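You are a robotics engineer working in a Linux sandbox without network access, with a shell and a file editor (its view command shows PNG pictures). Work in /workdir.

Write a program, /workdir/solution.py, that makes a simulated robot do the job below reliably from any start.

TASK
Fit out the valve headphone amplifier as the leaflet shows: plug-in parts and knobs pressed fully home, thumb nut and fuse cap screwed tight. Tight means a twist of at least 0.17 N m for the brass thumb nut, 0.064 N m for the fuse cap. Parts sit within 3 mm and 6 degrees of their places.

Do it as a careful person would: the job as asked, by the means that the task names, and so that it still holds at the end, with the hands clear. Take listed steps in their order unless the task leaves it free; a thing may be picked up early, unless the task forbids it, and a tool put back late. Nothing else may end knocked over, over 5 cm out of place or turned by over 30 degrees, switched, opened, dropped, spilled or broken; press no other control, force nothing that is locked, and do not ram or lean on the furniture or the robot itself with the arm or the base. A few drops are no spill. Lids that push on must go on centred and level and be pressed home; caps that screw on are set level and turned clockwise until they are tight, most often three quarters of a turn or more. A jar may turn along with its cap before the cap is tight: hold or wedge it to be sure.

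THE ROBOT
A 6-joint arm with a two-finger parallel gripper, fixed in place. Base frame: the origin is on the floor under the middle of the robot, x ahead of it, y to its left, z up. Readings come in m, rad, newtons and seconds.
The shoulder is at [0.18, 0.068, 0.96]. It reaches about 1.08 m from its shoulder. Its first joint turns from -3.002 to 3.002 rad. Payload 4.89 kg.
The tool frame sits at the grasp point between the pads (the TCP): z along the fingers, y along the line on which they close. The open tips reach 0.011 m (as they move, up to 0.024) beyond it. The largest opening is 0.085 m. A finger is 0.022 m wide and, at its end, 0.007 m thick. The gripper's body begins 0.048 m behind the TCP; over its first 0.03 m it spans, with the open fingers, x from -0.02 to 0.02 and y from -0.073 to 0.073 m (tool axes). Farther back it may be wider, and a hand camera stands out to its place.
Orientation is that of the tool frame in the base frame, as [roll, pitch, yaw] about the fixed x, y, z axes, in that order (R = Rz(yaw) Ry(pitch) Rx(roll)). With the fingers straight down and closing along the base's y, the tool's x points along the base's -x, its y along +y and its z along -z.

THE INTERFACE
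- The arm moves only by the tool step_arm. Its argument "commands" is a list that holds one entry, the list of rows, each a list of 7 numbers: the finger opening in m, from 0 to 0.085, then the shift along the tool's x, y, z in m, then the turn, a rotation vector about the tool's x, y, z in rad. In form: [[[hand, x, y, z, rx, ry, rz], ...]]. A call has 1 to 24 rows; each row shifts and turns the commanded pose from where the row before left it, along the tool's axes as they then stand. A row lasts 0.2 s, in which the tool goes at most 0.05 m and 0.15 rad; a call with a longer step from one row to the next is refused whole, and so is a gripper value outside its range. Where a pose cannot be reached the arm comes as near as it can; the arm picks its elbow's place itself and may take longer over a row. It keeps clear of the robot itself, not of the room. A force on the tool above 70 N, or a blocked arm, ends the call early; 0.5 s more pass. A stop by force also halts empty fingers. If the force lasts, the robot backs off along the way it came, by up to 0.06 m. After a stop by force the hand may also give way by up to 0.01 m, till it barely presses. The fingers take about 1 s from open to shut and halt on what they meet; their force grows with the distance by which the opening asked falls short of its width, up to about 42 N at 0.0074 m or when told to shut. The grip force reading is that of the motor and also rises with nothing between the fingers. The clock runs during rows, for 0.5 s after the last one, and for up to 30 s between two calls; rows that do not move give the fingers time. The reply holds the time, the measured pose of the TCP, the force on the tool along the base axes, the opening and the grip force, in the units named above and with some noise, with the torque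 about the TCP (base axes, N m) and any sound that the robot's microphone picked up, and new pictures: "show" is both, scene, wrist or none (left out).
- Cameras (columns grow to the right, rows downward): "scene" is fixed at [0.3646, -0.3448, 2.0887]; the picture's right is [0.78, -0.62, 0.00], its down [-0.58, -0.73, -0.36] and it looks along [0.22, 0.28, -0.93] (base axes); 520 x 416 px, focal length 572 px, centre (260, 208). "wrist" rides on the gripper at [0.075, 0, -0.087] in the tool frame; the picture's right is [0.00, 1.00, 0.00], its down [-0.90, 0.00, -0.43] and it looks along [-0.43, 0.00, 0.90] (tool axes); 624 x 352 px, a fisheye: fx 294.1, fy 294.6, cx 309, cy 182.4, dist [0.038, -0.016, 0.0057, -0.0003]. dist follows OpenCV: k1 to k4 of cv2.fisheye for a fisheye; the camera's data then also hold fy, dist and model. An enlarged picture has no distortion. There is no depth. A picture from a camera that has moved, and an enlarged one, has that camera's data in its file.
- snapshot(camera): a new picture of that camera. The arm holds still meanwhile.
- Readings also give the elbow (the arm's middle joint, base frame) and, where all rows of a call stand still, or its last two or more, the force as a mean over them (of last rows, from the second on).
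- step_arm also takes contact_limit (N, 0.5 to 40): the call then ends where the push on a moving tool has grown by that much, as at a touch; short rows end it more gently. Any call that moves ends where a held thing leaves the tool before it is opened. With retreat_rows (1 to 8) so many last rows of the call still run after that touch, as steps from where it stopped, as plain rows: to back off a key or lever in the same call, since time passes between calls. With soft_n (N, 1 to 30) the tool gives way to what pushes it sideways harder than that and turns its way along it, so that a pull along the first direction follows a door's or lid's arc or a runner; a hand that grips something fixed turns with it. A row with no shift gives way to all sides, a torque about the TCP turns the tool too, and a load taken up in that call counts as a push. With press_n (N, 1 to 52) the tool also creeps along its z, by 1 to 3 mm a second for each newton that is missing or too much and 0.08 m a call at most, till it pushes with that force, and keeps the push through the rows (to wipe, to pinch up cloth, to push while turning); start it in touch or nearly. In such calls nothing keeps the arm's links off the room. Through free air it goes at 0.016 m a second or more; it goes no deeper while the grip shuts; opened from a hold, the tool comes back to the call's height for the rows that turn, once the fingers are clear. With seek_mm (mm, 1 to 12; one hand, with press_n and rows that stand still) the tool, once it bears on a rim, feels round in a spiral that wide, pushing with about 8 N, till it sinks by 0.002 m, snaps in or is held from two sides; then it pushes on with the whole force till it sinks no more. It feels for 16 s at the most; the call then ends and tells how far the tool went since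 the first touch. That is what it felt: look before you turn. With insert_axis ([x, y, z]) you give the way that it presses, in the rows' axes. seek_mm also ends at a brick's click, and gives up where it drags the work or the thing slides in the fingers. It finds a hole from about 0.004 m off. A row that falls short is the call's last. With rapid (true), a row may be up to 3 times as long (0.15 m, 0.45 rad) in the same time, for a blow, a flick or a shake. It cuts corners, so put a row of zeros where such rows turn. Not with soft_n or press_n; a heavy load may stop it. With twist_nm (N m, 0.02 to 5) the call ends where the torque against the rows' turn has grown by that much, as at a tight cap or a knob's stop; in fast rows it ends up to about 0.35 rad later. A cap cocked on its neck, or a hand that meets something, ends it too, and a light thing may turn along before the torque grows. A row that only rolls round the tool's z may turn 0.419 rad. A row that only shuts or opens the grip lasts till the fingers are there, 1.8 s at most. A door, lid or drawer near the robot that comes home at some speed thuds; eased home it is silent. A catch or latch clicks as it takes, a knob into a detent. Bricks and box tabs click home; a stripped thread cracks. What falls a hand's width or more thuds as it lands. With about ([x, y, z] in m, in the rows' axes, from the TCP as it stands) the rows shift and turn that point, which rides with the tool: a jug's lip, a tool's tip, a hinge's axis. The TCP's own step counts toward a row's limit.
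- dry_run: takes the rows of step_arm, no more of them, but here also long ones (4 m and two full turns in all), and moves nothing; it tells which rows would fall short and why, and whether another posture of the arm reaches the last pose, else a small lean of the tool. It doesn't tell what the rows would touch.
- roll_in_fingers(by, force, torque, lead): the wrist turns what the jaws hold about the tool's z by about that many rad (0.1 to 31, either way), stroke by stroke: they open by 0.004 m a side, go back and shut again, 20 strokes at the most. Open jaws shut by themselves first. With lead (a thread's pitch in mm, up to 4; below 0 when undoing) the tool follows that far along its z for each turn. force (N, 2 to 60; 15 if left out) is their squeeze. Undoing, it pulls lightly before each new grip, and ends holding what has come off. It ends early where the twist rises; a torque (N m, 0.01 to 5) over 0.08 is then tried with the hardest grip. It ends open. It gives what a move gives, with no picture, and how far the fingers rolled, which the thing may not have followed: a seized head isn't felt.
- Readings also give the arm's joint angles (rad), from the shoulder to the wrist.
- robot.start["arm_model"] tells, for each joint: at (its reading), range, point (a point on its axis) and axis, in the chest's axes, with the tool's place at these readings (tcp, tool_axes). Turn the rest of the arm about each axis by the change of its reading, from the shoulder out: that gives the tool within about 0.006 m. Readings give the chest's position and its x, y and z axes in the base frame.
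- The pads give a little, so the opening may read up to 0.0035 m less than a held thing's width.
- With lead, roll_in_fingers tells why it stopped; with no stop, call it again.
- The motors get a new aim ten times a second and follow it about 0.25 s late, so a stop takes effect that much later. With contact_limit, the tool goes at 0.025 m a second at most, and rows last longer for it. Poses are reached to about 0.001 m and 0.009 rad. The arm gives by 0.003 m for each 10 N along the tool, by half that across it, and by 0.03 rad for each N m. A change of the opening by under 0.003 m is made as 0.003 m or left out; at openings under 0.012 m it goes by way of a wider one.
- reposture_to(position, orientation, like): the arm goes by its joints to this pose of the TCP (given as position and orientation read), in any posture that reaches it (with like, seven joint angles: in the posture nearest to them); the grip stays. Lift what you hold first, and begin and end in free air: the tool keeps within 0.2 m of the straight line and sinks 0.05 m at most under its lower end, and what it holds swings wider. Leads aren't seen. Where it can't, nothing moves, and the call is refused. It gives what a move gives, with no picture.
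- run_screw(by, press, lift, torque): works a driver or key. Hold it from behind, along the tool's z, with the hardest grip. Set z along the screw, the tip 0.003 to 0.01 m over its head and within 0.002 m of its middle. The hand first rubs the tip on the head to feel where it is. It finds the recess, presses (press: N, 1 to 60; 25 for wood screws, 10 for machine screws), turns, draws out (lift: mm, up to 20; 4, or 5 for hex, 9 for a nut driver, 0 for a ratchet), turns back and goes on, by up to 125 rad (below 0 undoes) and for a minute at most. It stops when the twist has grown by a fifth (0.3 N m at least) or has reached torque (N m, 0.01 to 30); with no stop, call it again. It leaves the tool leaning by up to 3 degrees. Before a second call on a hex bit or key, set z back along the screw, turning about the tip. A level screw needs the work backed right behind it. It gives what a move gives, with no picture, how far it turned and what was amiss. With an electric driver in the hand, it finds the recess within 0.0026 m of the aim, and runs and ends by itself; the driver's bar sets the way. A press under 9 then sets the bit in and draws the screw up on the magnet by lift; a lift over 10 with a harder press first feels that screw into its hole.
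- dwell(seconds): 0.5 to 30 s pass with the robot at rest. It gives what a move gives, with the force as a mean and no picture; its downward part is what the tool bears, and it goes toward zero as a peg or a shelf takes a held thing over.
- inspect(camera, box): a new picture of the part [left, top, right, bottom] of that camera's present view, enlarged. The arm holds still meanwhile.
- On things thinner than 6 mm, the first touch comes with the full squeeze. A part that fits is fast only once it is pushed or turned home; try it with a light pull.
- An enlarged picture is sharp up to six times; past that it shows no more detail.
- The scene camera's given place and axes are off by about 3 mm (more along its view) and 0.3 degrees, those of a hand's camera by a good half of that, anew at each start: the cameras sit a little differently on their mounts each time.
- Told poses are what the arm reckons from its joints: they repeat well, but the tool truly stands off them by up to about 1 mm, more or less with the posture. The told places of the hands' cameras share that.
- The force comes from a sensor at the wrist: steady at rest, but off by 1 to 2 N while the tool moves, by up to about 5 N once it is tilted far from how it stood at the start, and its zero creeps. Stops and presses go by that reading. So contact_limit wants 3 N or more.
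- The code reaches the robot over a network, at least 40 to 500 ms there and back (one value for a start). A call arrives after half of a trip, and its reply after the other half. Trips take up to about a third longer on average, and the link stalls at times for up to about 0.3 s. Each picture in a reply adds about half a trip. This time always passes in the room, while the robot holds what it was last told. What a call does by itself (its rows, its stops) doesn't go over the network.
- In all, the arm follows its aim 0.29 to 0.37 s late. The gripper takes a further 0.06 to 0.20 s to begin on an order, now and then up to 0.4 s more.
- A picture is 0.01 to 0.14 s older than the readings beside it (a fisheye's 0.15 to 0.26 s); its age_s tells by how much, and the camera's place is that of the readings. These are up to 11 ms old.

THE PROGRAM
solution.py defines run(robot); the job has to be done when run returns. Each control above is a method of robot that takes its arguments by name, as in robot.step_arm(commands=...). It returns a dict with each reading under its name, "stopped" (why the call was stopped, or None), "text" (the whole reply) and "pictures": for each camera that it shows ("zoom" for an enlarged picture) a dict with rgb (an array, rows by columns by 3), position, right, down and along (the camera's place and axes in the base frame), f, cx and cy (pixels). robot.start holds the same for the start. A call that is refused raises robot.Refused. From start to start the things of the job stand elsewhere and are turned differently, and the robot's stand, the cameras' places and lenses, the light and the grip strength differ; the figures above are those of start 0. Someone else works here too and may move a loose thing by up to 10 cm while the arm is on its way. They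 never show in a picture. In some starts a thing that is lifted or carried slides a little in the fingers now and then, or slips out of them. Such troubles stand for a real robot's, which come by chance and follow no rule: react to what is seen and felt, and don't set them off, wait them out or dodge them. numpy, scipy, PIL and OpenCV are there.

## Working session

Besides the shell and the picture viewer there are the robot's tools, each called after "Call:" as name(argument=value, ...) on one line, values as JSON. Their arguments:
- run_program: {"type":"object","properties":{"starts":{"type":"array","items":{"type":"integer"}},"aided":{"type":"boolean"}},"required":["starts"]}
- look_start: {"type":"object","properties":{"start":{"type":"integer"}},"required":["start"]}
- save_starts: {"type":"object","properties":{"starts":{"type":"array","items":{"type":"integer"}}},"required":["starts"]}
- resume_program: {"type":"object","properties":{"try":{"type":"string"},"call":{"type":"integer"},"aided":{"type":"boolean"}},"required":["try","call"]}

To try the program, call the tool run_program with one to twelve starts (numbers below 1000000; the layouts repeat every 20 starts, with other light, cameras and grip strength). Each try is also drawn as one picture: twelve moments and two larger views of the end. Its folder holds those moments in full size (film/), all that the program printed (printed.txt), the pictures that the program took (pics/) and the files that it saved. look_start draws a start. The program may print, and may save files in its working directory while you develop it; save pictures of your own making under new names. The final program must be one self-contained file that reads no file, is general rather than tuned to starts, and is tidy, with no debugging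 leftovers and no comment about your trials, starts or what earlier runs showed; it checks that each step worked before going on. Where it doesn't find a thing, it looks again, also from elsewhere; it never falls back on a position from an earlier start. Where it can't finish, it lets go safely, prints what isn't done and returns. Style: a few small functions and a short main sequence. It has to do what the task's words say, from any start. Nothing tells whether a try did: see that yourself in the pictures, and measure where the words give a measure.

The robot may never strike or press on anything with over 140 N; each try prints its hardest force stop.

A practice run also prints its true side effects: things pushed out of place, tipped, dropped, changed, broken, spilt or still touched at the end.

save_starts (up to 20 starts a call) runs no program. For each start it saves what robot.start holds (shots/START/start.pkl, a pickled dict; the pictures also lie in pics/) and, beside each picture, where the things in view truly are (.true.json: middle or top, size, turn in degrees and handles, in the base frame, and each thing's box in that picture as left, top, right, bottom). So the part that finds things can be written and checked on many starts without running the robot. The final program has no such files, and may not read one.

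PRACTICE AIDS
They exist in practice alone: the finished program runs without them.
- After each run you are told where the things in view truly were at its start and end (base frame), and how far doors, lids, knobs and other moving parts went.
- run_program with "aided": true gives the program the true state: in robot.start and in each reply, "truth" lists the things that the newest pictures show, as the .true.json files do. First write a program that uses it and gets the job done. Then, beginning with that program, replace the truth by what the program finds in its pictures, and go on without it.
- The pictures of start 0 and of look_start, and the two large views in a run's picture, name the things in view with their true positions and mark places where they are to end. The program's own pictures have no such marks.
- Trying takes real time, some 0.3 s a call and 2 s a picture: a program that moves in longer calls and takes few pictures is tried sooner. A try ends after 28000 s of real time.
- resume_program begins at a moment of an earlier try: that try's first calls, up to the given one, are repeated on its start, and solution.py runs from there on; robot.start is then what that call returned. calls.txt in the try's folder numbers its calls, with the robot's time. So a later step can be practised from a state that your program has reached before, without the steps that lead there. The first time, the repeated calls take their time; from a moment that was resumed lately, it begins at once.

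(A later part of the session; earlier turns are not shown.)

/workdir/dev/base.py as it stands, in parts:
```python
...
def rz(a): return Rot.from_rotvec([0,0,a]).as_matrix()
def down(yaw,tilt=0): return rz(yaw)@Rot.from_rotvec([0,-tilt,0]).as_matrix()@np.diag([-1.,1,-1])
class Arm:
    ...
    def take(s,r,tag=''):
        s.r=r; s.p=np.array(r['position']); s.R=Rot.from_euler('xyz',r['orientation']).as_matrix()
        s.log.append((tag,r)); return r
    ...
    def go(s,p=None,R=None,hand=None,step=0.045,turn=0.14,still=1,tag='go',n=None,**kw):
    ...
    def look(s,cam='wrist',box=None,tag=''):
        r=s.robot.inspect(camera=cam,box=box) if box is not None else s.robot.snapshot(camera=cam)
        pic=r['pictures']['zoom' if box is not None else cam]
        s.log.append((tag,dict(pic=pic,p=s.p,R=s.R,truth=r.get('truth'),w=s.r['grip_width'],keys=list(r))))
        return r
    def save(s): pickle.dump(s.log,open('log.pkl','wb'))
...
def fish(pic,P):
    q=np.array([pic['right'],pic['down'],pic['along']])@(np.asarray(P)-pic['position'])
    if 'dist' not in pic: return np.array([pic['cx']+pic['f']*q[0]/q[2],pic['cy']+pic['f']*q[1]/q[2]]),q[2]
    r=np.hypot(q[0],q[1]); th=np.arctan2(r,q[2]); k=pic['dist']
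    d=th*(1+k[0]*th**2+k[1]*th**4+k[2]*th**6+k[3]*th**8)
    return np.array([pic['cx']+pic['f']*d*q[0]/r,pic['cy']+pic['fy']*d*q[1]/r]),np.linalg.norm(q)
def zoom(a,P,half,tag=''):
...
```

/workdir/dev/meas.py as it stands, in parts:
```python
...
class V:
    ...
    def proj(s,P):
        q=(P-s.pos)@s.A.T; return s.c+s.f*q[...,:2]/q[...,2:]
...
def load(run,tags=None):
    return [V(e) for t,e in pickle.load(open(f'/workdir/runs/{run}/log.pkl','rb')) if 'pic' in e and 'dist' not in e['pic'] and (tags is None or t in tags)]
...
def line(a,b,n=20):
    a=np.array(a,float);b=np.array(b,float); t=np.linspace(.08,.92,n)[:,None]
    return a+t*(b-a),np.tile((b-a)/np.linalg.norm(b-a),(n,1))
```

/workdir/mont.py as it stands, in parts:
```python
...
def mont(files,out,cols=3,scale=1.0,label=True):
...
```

View /tmp/a.png

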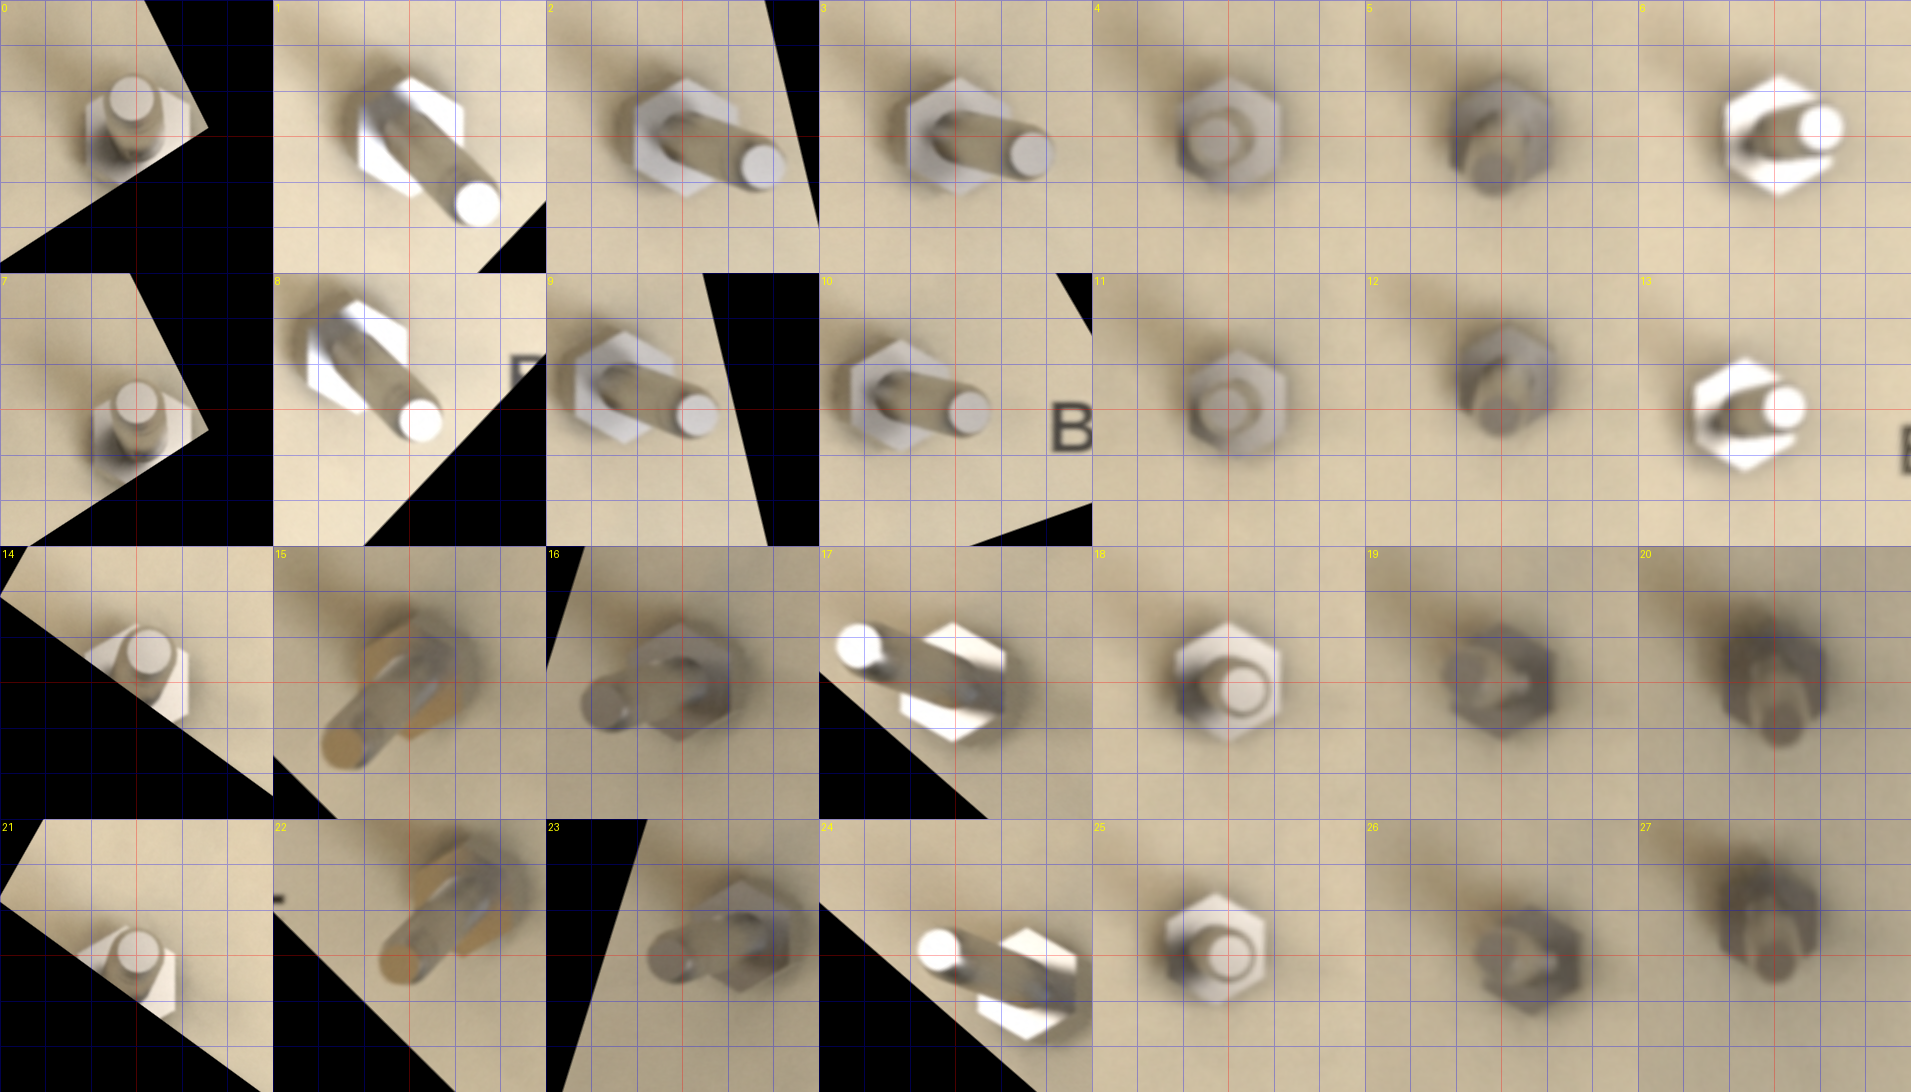

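View /tmp/b.png

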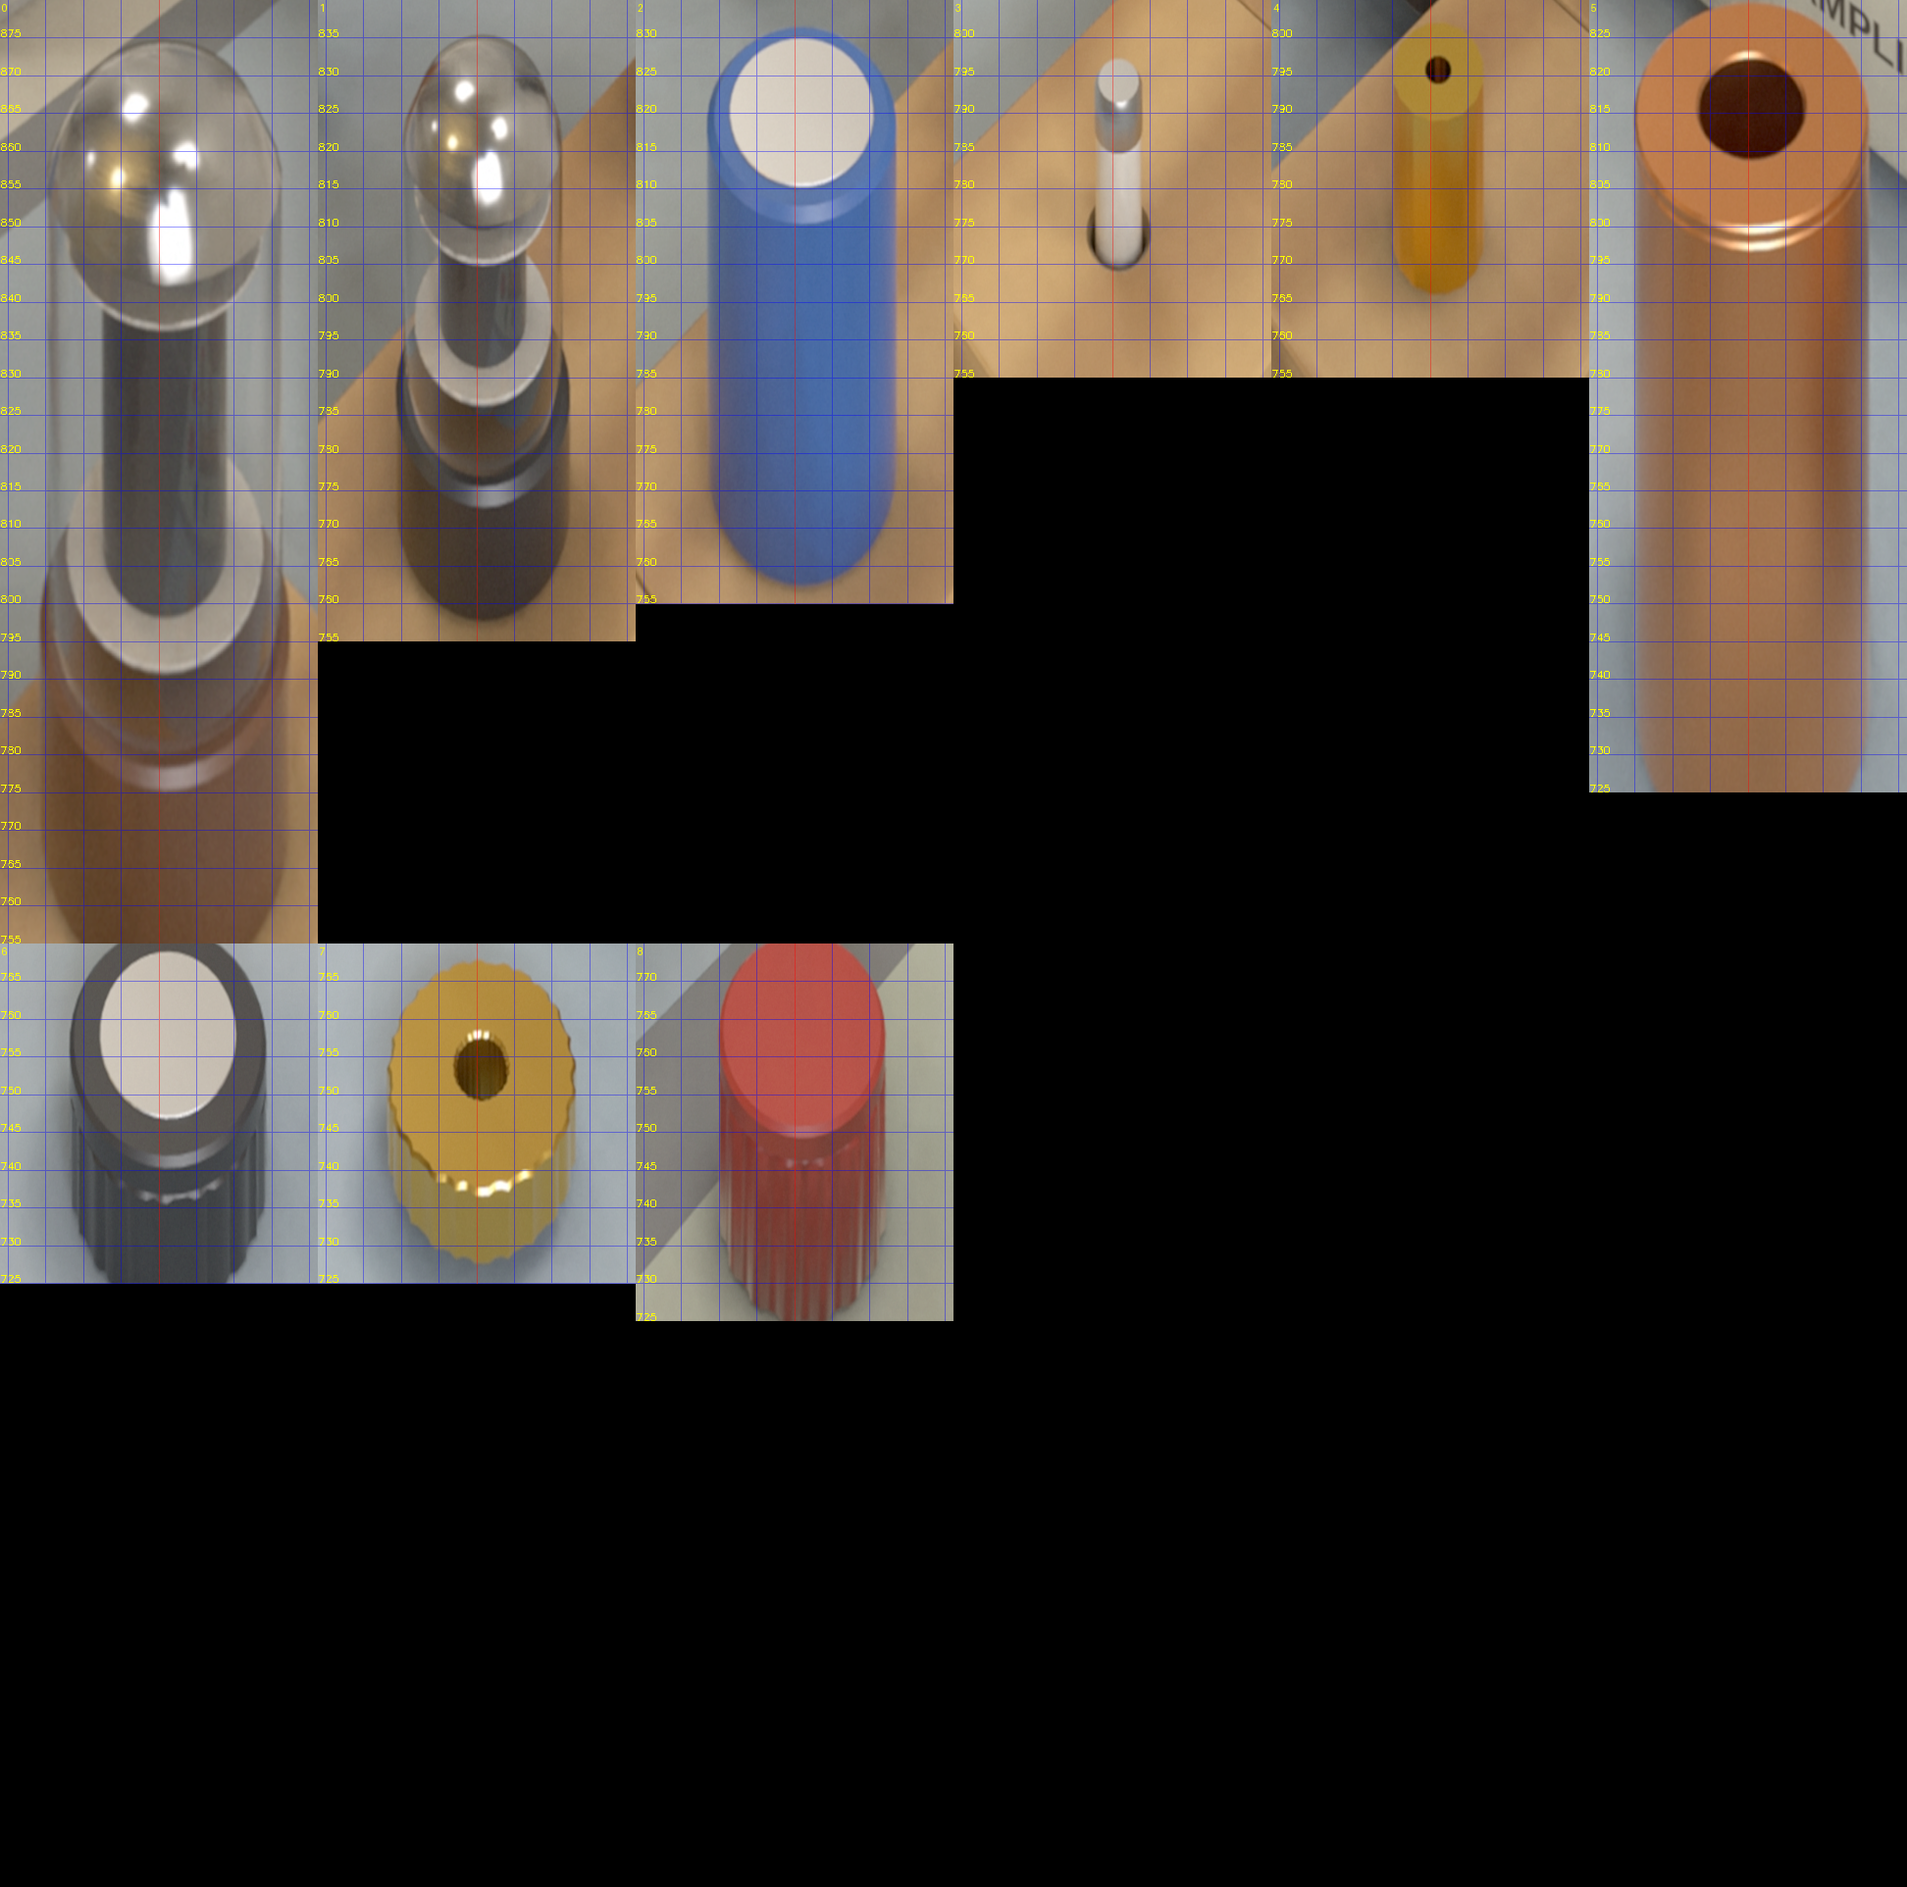

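```bash
cd /workdir; cat > dev/e3.py <<'EOF'
def szoom(a,P,half,tag):
    w=a.robot.start['pictures']['scene']; c,d=fish(w,P); h=half/d*w['f']
    a.look('scene',[int(v) for v in (max(0,c[0]-h*1.25),max(0,c[1]-h),min(520,c[0]+h*1.25),min(416,c[1]+h))],tag)
def run(robot):
    a=Arm(robot)
    P=np.array([0.66,0.05,1.15]); cam=robot.start['pictures']['scene']['position']
    a.go(P,down(0))
    e=cam-P; e/=np.linalg.norm(e)
    z=np.array([1.,0,0]); z-=e*(z@e); z/=np.linalg.norm(z)
    for k,x in enumerate([-e,np.cross(z,e)]):
        R=np.c_[x,np.cross(z,x),z]
        a.go(P,R,still=3)
        for h in ([0.085,0.056,0.03,0.006] if k==0 else [0.085,0.025]):
            a.go(hand=h,still=6); szoom(a,P-0.035*z,0.085,'grip')
        szoom(a,P-0.11*z,0.18,'grip')
    a.go(P,down(0),hand=0.085)
    for y,yaw in[(0.15,1.2),(-0.12,-1.2)]:
        a.go([0.78,y,1.05],down(yaw),still=3); a.look(box=[0,0,624,352],tag='leaf');a.look(tag='leaf')
    a.save()
EOF
cat dev/base.py dev/e3.py > solution.py
```

```text
(no output)
```

Call:
run_program(starts=[4], aided=true)

```text
start 4: the program ran to its end; ended at 43 s after 24 calls; force stops 0; side effects: none; picture: runs/006_start4/film.png
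truly, at the start (base frame, m): amplifier chassis middle [0.766, -0.008, 0.797], turned -88.0 degrees; valve screen middle [0.782, 0.333, 0.778], turned -170.0 degrees; valve screen middle [0.619, -0.129, 0.778], turned -108.0 degrees; transformer cover middle [0.607, 0.07, 0.766], turned -110.0 degrees; large valve middle [0.82, 0.24, 0.815], turned -90.0 degrees; small valve middle [0.76, 0.24, 0.796], turned -90.0 degrees; capacitor middle [0.702, 0.24, 0.791], turned -90.0 degrees; control knob middle [0.584, -0.069, 0.749], turned -128.0 degrees; large valve middle [0.82, -0.19, 0.815], turned -90.0 degrees; small valve middle [0.76, -0.19, 0.796], turned -90.0 degrees; capacitor middle [0.702, -0.19, 0.791], turned -90.0 degrees; control knob middle [0.631, 0.181, 0.749], turned 148.0 degrees; brass thumb nut middle [0.553, -0.127, 0.747], turned 38.0 degrees; fuse cap middle [0.801, -0.285, 0.752], turned 160.0 degrees; jack adapter middle [0.645, -0.19, 0.77], turned -90.0 degrees; peg tier middle [0.59, 0.455, 0.756], turned -90.0 degrees
truly, at the end (base frame, m): amplifier chassis middle [0.766, -0.008, 0.797], turned -88.0 degrees; valve screen middle [0.782, 0.333, 0.778], turned -170.0 degrees; valve screen middle [0.619, -0.129, 0.778], turned -108.0 degrees; transformer cover middle [0.607, 0.07, 0.766], turned -110.0 degrees; large valve middle [0.82, 0.24, 0.815], turned -90.0 degrees; small valve middle [0.76, 0.24, 0.796], turned -90.0 degrees; capacitor middle [0.702, 0.24, 0.791], turned -90.0 degrees; control knob middle [0.584, -0.069, 0.749], turned -128.0 degrees; large valve middle [0.82, -0.19, 0.815], turned -90.0 degrees; small valve middle [0.76, -0.19, 0.796], turned -90.0 degrees; capacitor middle [0.702, -0.19, 0.791], turned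 -90.0 degrees; control knob middle [0.631, 0.181, 0.749], turned 148.0 degrees; brass thumb nut middle [0.553, -0.127, 0.747], turned 38.0 degrees; fuse cap middle [0.801, -0.285, 0.752], turned 160.0 degrees; jack adapter middle [0.645, -0.19, 0.77], turned -90.0 degrees; amplifier leaflet middle [0.976, 0.047, 0.873], turned -89.0 degrees
go: t=2.5 p=[0.6602 0.0496 1.1498] err=[ 0.2 -0.4 -0.2] aerr=[ 0.0006 -0.     -0.0016] F=[-0.2, 0.3, 0.4] M=[-0.03, -0.04, 0.0] w=0.0851 g=0.0 stop=None
go: t=6.7 p=[0.6598 0.0504 1.1504] err=[-0.2  0.4  0.4] aerr=[0.0014 0.0006 0.0029] F=[-2.4, -0.6, -3.4] M=[-0.17, -0.3, -0.11] w=0.0851 g=0.1 stop=None
go: t=8.9 p=[0.6598 0.0505 1.1503] err=[ 0.   0.1 -0.1] aerr=[0. 0. 0.] F=[-2.1, -0.7, -3.1] M=[-0.17, -0.28, -0.09] w=0.0851 g=0.1 stop=None
go: t=11.8 p=[0.6598 0.0505 1.1503] err=[0. 0. 0.] aerr=[0. 0. 0.] F=[-2.4, -1.0, -3.4] M=[-0.18, -0.31, -0.05] w=0.0564 g=0.1 stop=None
go: t=14.9 p=[0.6598 0.0505 1.1503] err=[0. 0. 0.] aerr=[0. 0. 0.] F=[-2.3, -0.8, -3.3] M=[-0.18, -0.29, -0.07] w=0.0304 g=0.0 stop=None
go: t=18.1 p=[0.6598 0.0505 1.1503] err=[0. 0. 0.] aerr=[0. 0. 0.] F=[-2.3, -0.6, -3.3] M=[-0.18, -0.31, -0.1] w=0.0069 g=0.0 stop=None
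go: t=22.4 p=[0.66   0.0499 1.1499] err=[ 0.  -0.1 -0.1] aerr=[ 0.0011 -0.006   0.0002] F=[-2.2, -0.9, -3.5] M=[-0.16, -0.32, -0.06] w=0.0069 g=0.1 stop=None
go: t=25.6 p=[0.66   0.05   1.1499] err=[0.  0.1 0. ] aerr=[0. 0. 0.] F=[-2.0, -0.9, -3.3] M=[-0.16, -0.31, -0.07] w=0.0851 g=0.0 stop=None
go: t=29.0 p=[0.66   0.05   1.1499] err=[0. 0. 0.] aerr=[0. 0. 0.] F=[-2.0, -0.7, -3.2] M=[-0.15, -0.29, -0.11] w=0.0244 g=0.0 stop=None
go: t=34.0 p=[0.6599 0.05   1.1506] err=[-0.1  0.   0.6] aerr=[-0.0016  0.005  -0.0056] F=[0.2, -0.1, 0.2] M=[0.01, 0.03, 0.02] w=0.0848 g=0.0 stop=None
go: t=37.2 p=[0.7802 0.1503 1.0496] err=[ 0.2  0.3 -0.4] aerr=[-0.0043 -0.      0.0026] F=[0.2, 0.2, 0.1] M=[-0.03, 0.03, 0.01] w=0.0848 g=0.0 stop=None
go: t=42.8 p=[ 0.78   -0.1203  1.0493] err=[ 0.  -0.3 -0.7] aerr=[ 0.0039 -0.0045  0.0024] F=[0.0, 0.1, -0.3] M=[0.0, 0.0, -0.02] w=0.0848 g=0.2 stop=None
```

```bash
cd /workdir/dev; cat > /tmp/s3.py <<'EOF'
import sys,glob; sys.path.insert(0,'/workdir/dev')
from meas import *
run=sorted(glob.glob('/workdir/runs/*'))[-1].split('/')[-1]
ims=[]
for k,v in enumerate(load(run,['grip'])):
    R=v.e['R'];p=v.e['p']; wide=k in(4,7); res=0.6 if wide else 0.3; hw=160 if wide else 90; z0=-300 if wide else -130; t=20 if wide else 10
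    u,z=np.meshgrid(np.arange(-hw,hw,res),np.arange(z0,40,res))
    P=p+(u[...,None]*R[:,1 if k<5 else 0]+z[...,None]*R[:,2])/1000
    m=v.proj(P).astype(np.float32); im=cv2.remap(v.rgb,m[...,0],m[...,1],cv2.INTER_CUBIC); im=(255*(im/255.)**0.55).astype(np.uint8); ov=im.copy()
    for g in range(-300,301,t):
        x=int(round((hw+g)/res)); cv2.line(ov,(x,0),(x,900),(0,0,255) if g else (255,0,0),1); y=int(round((g-z0)/res)); cv2.line(ov,(0,y),(900,y),(0,0,255) if g else (255,0,0),1)
    ims.append(cv2.addWeighted(im,0.7,ov,0.3,0))
mont(ims,'/tmp/a.png',3)
EOF
python3 /tmp/s3.py
```

```text
(no output)
```

View /tmp/a.png

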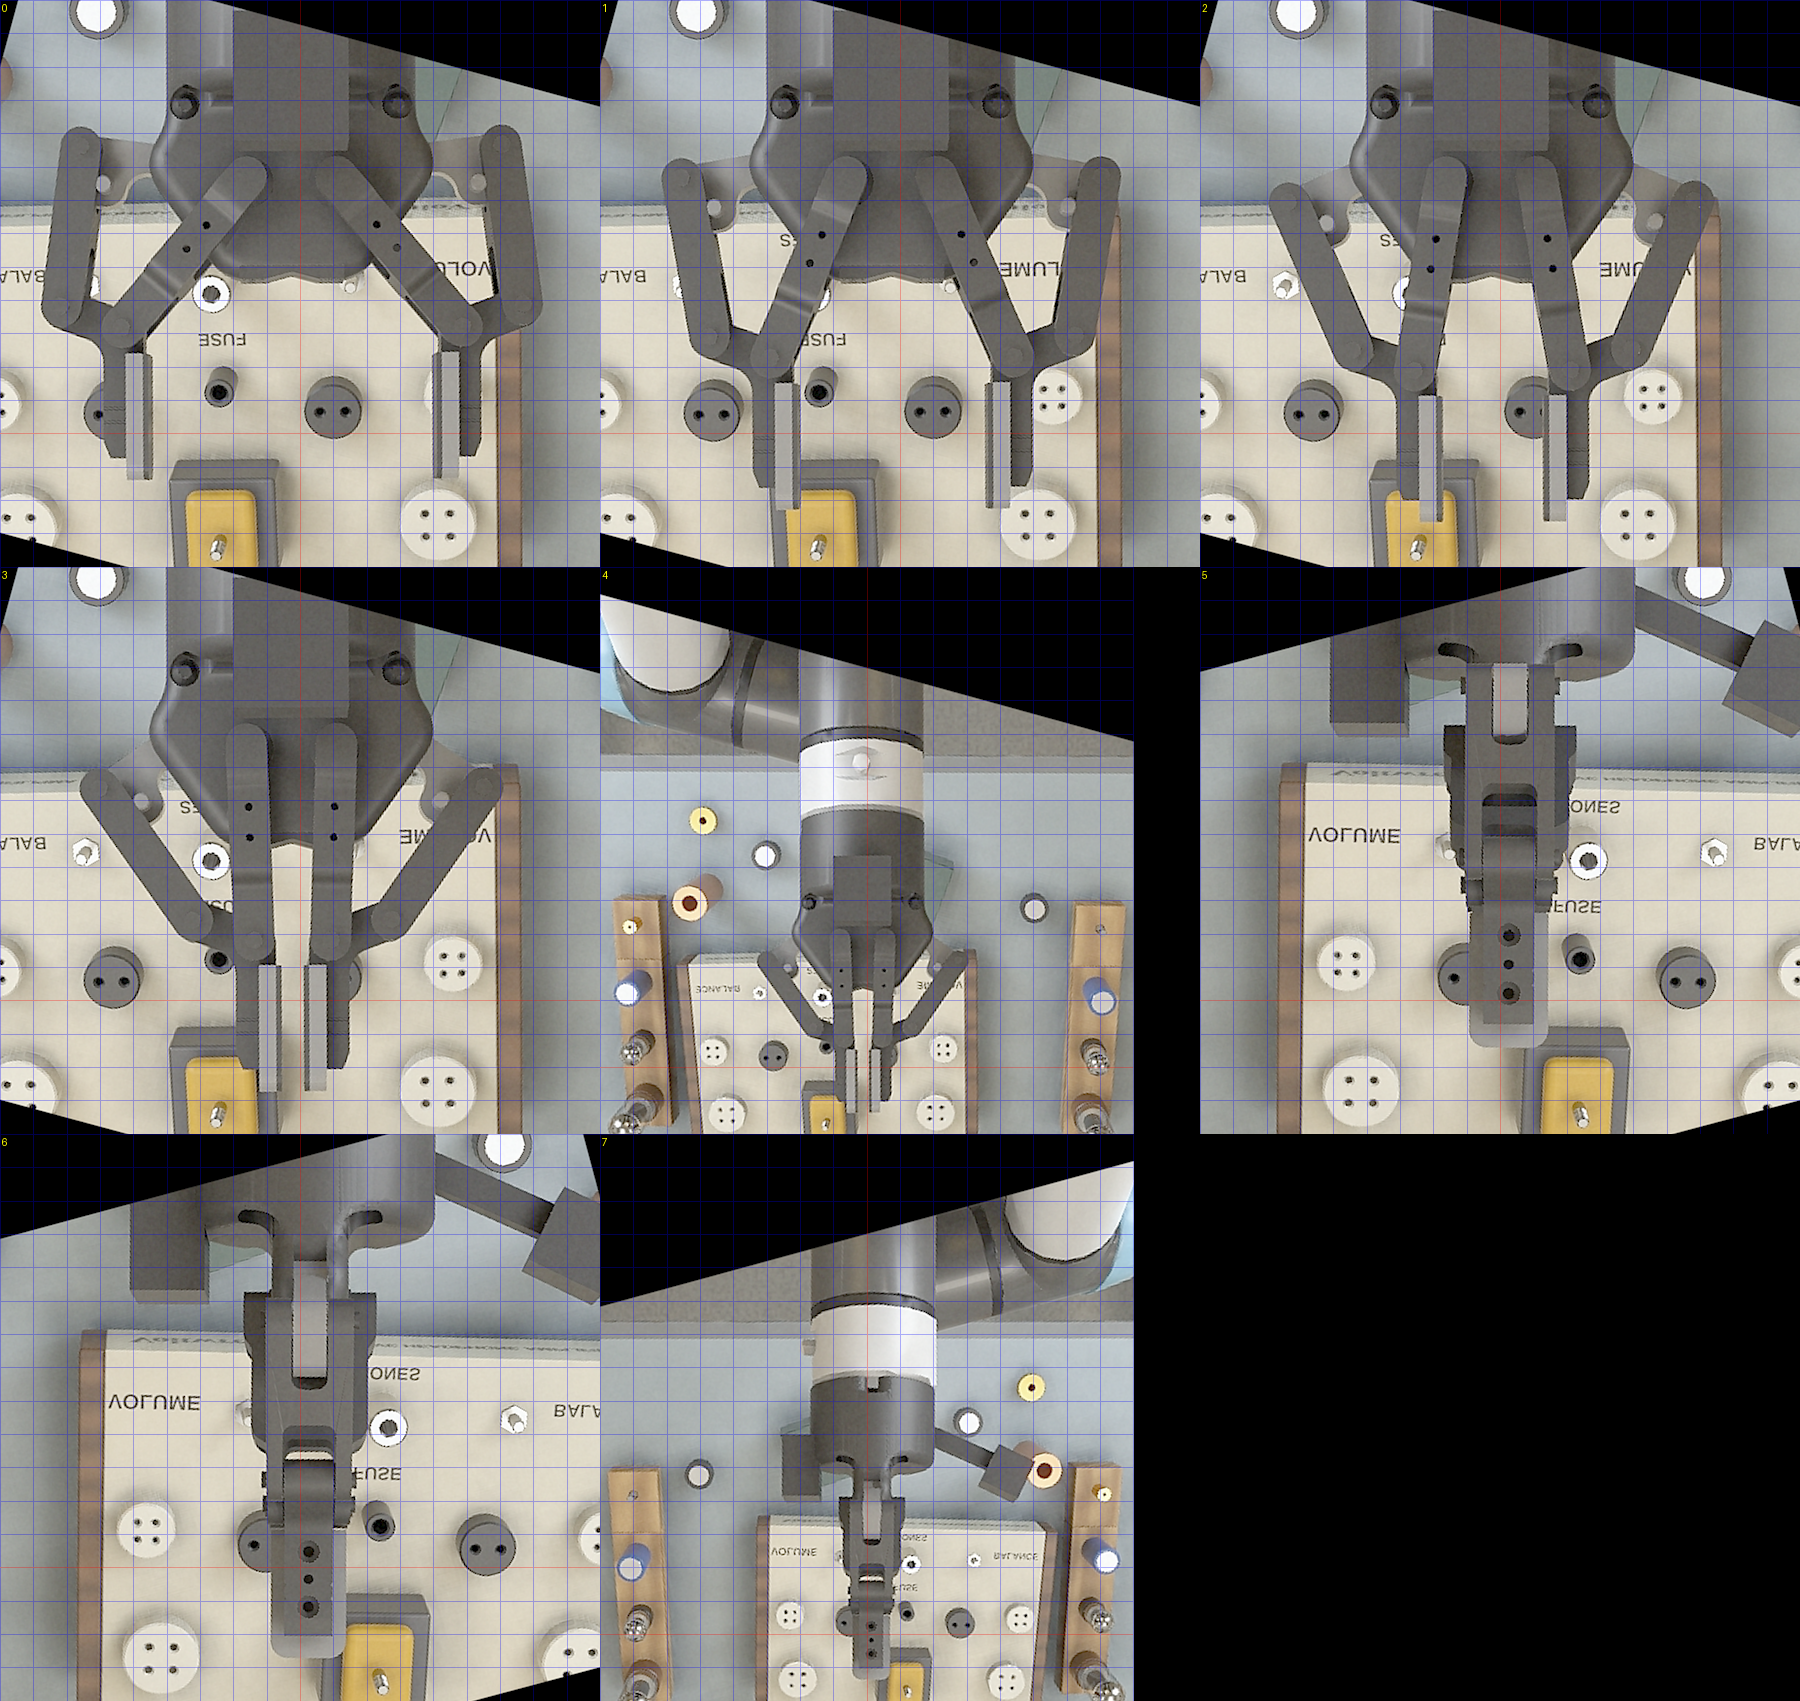

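```bash
cd /workdir; cat >> dev/base.py <<'EOF'
def tip(w): return np.interp(w,[0,0.012,0.03,0.042,0.056,0.07,0.085],[0.0243,0.0243,0.0236,0.0225,0.0202,0.0165,0.011])
def short(a):
    t=[l for l in a.r['text'].split('\n') if not l.startswith(('chest','elbow','joint','orientation'))]
    print('   >>',' | '.join(t), '| keys',[k for k in a.r if k not in a.robot.start])
def still(a,n,tag='still',**kw):
    a.take(a.robot.step_arm(commands=[[[a.hand,0,0,0,0,0,0]]*n],**kw),tag); print(tag,kw); short(a)
def tr(a,name,P,half=0.04):
    r=zoom(a,P,half,name)
    if r and 'truth' in r: print('   TRUTH',[(x['name'],x['centre'],x['yaw'],x['tilt'],x['foot_top_z']) for x in r['truth'] if x['name'] in(name,'amplifier chassis')])
def pick(a,name,xy,tipz,yaw,w,high=0.95):
    R=down(yaw); z=tipz+tip(w)
    a.go([a.p[0],a.p[1],high],tag='up')
    a.go([*xy,high],R,hand=min(0.085,w+0.016),tag='over '+name)
    a.go([*xy,z+0.02],still=2,tag='near'); a.go([*xy,z],R,still=2,tag='at')
    a.hand=0.0; still(a,3,'shut')
    a.go([*xy,z+0.04],step=0.01,tag='lift'); tr(a,name,a.p+[0,0,-0.025]); a.go([*xy,high],tag='lift')
def hover(a,name,xy,z,yaw,high=0.95):
    R=down(yaw)
    a.go([*xy,high],R,tag='carry'); a.go([*xy,z+0.01],R,still=2,tag='hover'); tr(a,name,a.p+[0,0,-0.035]);a.go([*xy,z],R,still=3,tag='hover')
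def leave(a,name,w):
    P=a.p+[0,0,-0.025]
    a.hand=w+0.012; still(a,3,'open'); a.go(a.p+[0,0,0.05],step=0.02,tag='away'); tr(a,name,P)
EOF
cat > dev/e4.py <<'EOF'
def run(robot):
    a=Arm(robot); off=np.array([0.0002,-0.0012])
    Rc=rz(np.radians(-88.02))[:2,:2]; o=np.array([0.76625,-0.0094]); C=lambda u,v:o+Rc@[u/1000,v/1000]; y0=np.radians(1.98)
    try:
        pick(a,'transformer cover',off+[0.607,0.07],0.793-0.025,np.radians(-20),0.056)
        hover(a,'transformer cover',C(0,50),0.858+0.028+tip(0.056),y0)
        a.go([*C(0,50),0.790+0.028+tip(0.056)+0.002],step=0.005,contact_limit=5,tag='down'); short(a)
        still(a,5,press_n=10,seek_mm=3)
        leave(a,'transformer cover',0.056)
        pick(a,'brass thumb nut',off+[0.553,-0.127],0.743,y0,0.025)
        hover(a,'brass thumb nut',C(0,50),0.857+0.003+tip(0.025),y0)
        still(a,5,press_n=8,seek_mm=3); tr(a,'brass thumb nut',a.p+[0,0,-0.025])
        for k in range(6):
            a.take(robot.roll_in_fingers(by=12,force=30,torque=0.22,lead=1.0)); print('roll'); short(a); a.hand=a.r['grip_width']; tr(a,'brass thumb nut',a.p+[0,0,-0.025])
            if 'twist' in a.r['text'] or a.r['stopped']: break
        leave(a,'brass thumb nut',0.025)
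        pick(a,'fuse',off+[0.645,0.24],0.794-0.008,y0,0.006)
        hover(a,'fuse',C(0,-14),0.815+0.024+tip(0.006),y0)
        still(a,5,press_n=8,seek_mm=3)
        leave(a,'fuse',0.006)
        pick(a,'fuse cap',off+[0.801,-0.285],0.764-0.014,y0,0.022)
        hover(a,'fuse cap',C(0,-14),0.826+0.01+tip(0.022),y0)
        still(a,5,press_n=8,seek_mm=3); tr(a,'fuse cap',a.p+[0,0,-0.025])
        for k in range(6):
            a.take(robot.roll_in_fingers(by=6,force=30,torque=0.1,lead=1.5)); print('roll'); short(a); a.hand=a.r['grip_width']; tr(a,'fuse cap',a.p+[0,0,-0.025])
            if 'twist' in a.r['text'] or a.r['stopped']: break
        leave(a,'fuse cap',0.022)
    finally: a.save()
EOF
cat dev/base.py dev/e4.py > solution.py
```

```text
(no output)
```

Call:
run_program(starts=[4], aided=true)

```text
start 4: the program ran to its end; ended at 364 s after 81 calls; force stops 0; side effects: none; picture: runs/007_start4/film.png
truly, at the start (base frame, m): amplifier chassis middle [0.766, -0.008, 0.797], turned -88.0 degrees; valve screen middle [0.782, 0.333, 0.778], turned -170.0 degrees; valve screen middle [0.619, -0.129, 0.778], turned -108.0 degrees; transformer cover middle [0.607, 0.07, 0.766], turned -110.0 degrees; large valve middle [0.82, 0.24, 0.815], turned -90.0 degrees; small valve middle [0.76, 0.24, 0.796], turned -90.0 degrees; capacitor middle [0.702, 0.24, 0.791], turned -90.0 degrees; control knob middle [0.584, -0.069, 0.749], turned -128.0 degrees; large valve middle [0.82, -0.19, 0.815], turned -90.0 degrees; small valve middle [0.76, -0.19, 0.796], turned -90.0 degrees; capacitor middle [0.702, -0.19, 0.791], turned -90.0 degrees; control knob middle [0.631, 0.181, 0.749], turned 148.0 degrees; brass thumb nut middle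 [0.553, -0.127, 0.747], turned 38.0 degrees; fuse cap middle [0.801, -0.285, 0.752], turned 160.0 degrees; jack adapter middle [0.645, -0.19, 0.77], turned -90.0 degrees; peg tier middle [0.59, 0.455, 0.756], turned -90.0 degrees
truly, at the end (base frame, m): amplifier chassis middle [0.766, -0.008, 0.797], turned -88.0 degrees; valve screen middle [0.782, 0.333, 0.778], turned -170.0 degrees; valve screen middle [0.619, -0.129, 0.778], turned -108.0 degrees; transformer cover middle [0.815, -0.007, 0.816], turned -88.0 degrees; large valve middle [0.82, 0.24, 0.815], turned -90.0 degrees; small valve middle [0.76, 0.24, 0.796], turned -90.0 degrees; capacitor middle [0.702, 0.24, 0.791], turned -90.0 degrees; control knob middle [0.584, -0.069, 0.749], turned -128.0 degrees; large valve middle [0.82, -0.19, 0.815], turned -90.0 degrees; small valve middle [0.76, -0.19, 0.796], turned -90.0 degrees; capacitor middle [0.702, -0.19, 0.791], turned -90.0 degrees; control knob middle [0.631, 0.181, 0.749], turned 148.0 degrees; brass thumb nut middle [0.816, -0.006, 0.85], turned 16.0 degrees; fuse cap middle [0.752, -0.009, 0.816], turned 167.0 degrees; jack adapter middle [0.645, -0.19, 0.77], turned -90.0 degrees; amplifier leaflet middle [0.976, 0.047, 0.873], turned -89.0 degrees
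| wrist_force: [0.9, -0.5, 0.6] | mean force: [-1.48, 1.3, 6.27] | moment: [0.07, -0.03, -0.02] | grip_width: 0.0221 | grip_force: 32.7 | the tool went since the first touch: [-0.0009, 0.001, -0.0036] | stopped in row 5: it sank and bears again, or is held from two sides; the commanded pose is now the measured one | keys ['mean force', "joints allow a turn about the tool's z of", 'the tool went since the first touch', 'stopped in row 5']
   TRUTH [('amplifier chassis', [0.766, -0.008, 0.797], -88.0, 0, [0.74, 0.854]), ('fuse cap', [0.752, -0.009, 0.82], 161.0, 0, [0.808, 0.832])]
roll
   >> t: 309.5 | position: [0.7518, -0.0088, 0.84] | wrist_force: [-0.1, 0.2, 0.1] | mean force: [-0.34, 0.27, -0.12] | moment: [-0.02, -0.02, -0.01] | grip_width: 0.0327 | grip_force: 0.1 | fingers rolled: 6.004 | strokes: 3 | keys ['mean force', 'fingers rolled', 'strokes']
   TRUTH [('amplifier chassis', [0.766, -0.008, 0.797], -88.0, 0, [0.74, 0.854]), ('fuse cap', [0.752, -0.009, 0.818], 176.0, 0, [0.806, 0.83])]
roll
   >> t: 338.6 | position: [0.7519, -0.0086, 0.8384] | wrist_force: [-0.1, -0.4, -0.7] | mean force: [-0.25, -0.41, -0.49] | moment: [0.06, -0.03, -0.01] | grip_width: 0.0333 | grip_force: 0.1 | fingers rolled: 6.004 | strokes: 3 | keys ['mean force', 'fingers rolled', 'strokes']
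   TRUTH [('amplifier chassis', [0.766, -0.008, 0.797], -88.0, 0, [0.74, 0.854]), ('fuse cap', [0.752, -0.009, 0.816], -171.0, 0, [0.804, 0.828])]
roll
   >> t: 360.8 | position: [0.752, -0.0086, 0.8387] | wrist_force: [-0.1, -0.1, -0.7] | mean force: [-0.17, -0.01, -0.53] | moment: [0.02, -0.01, -0.03] | grip_width: 0.0333 | grip_force: 0.2 | fingers rolled: 0.157 | strokes: 2 | stopped: the twist at the wrist rose to the torque asked for | keys ['mean force', 'fingers rolled', 'strokes']
   TRUTH [('amplifier chassis', [0.766, -0.008, 0.797], -88.0, 0, [0.74, 0.854]), ('fuse cap', [0.752, -0.009, 0.816], 167.0, 0, [0.804, 0.828])]
open {}
   >> t: 362.5 | position: [0.752, -0.0087, 0.8387] | wrist_force: [0.1, 0.1, -0.6] | mean force: [-0.15, -0.02, -0.47] | moment: [-0.02, 0.02, -0.03] | grip_width: 0.0333 | grip_force: 0.0 | keys ['mean force', "joints allow a turn about the tool's z of"]
away: t=364.1 p=[ 0.7518 -0.0089  0.8889] err=[-0.2 -0.2  0.2] aerr=[0. 0. 0.] F=[-1.0, 0.1, -0.6] M=[-0.01, -0.13, -0.03] w=0.0333 g=0.0 stop=None
   TRUTH [('amplifier chassis', [0.766, -0.008, 0.797], -88.0, 0, [0.74, 0.854]), ('fuse cap', [0.752, -0.009, 0.816], 167.0, 0, [0.804, 0.828])]
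```

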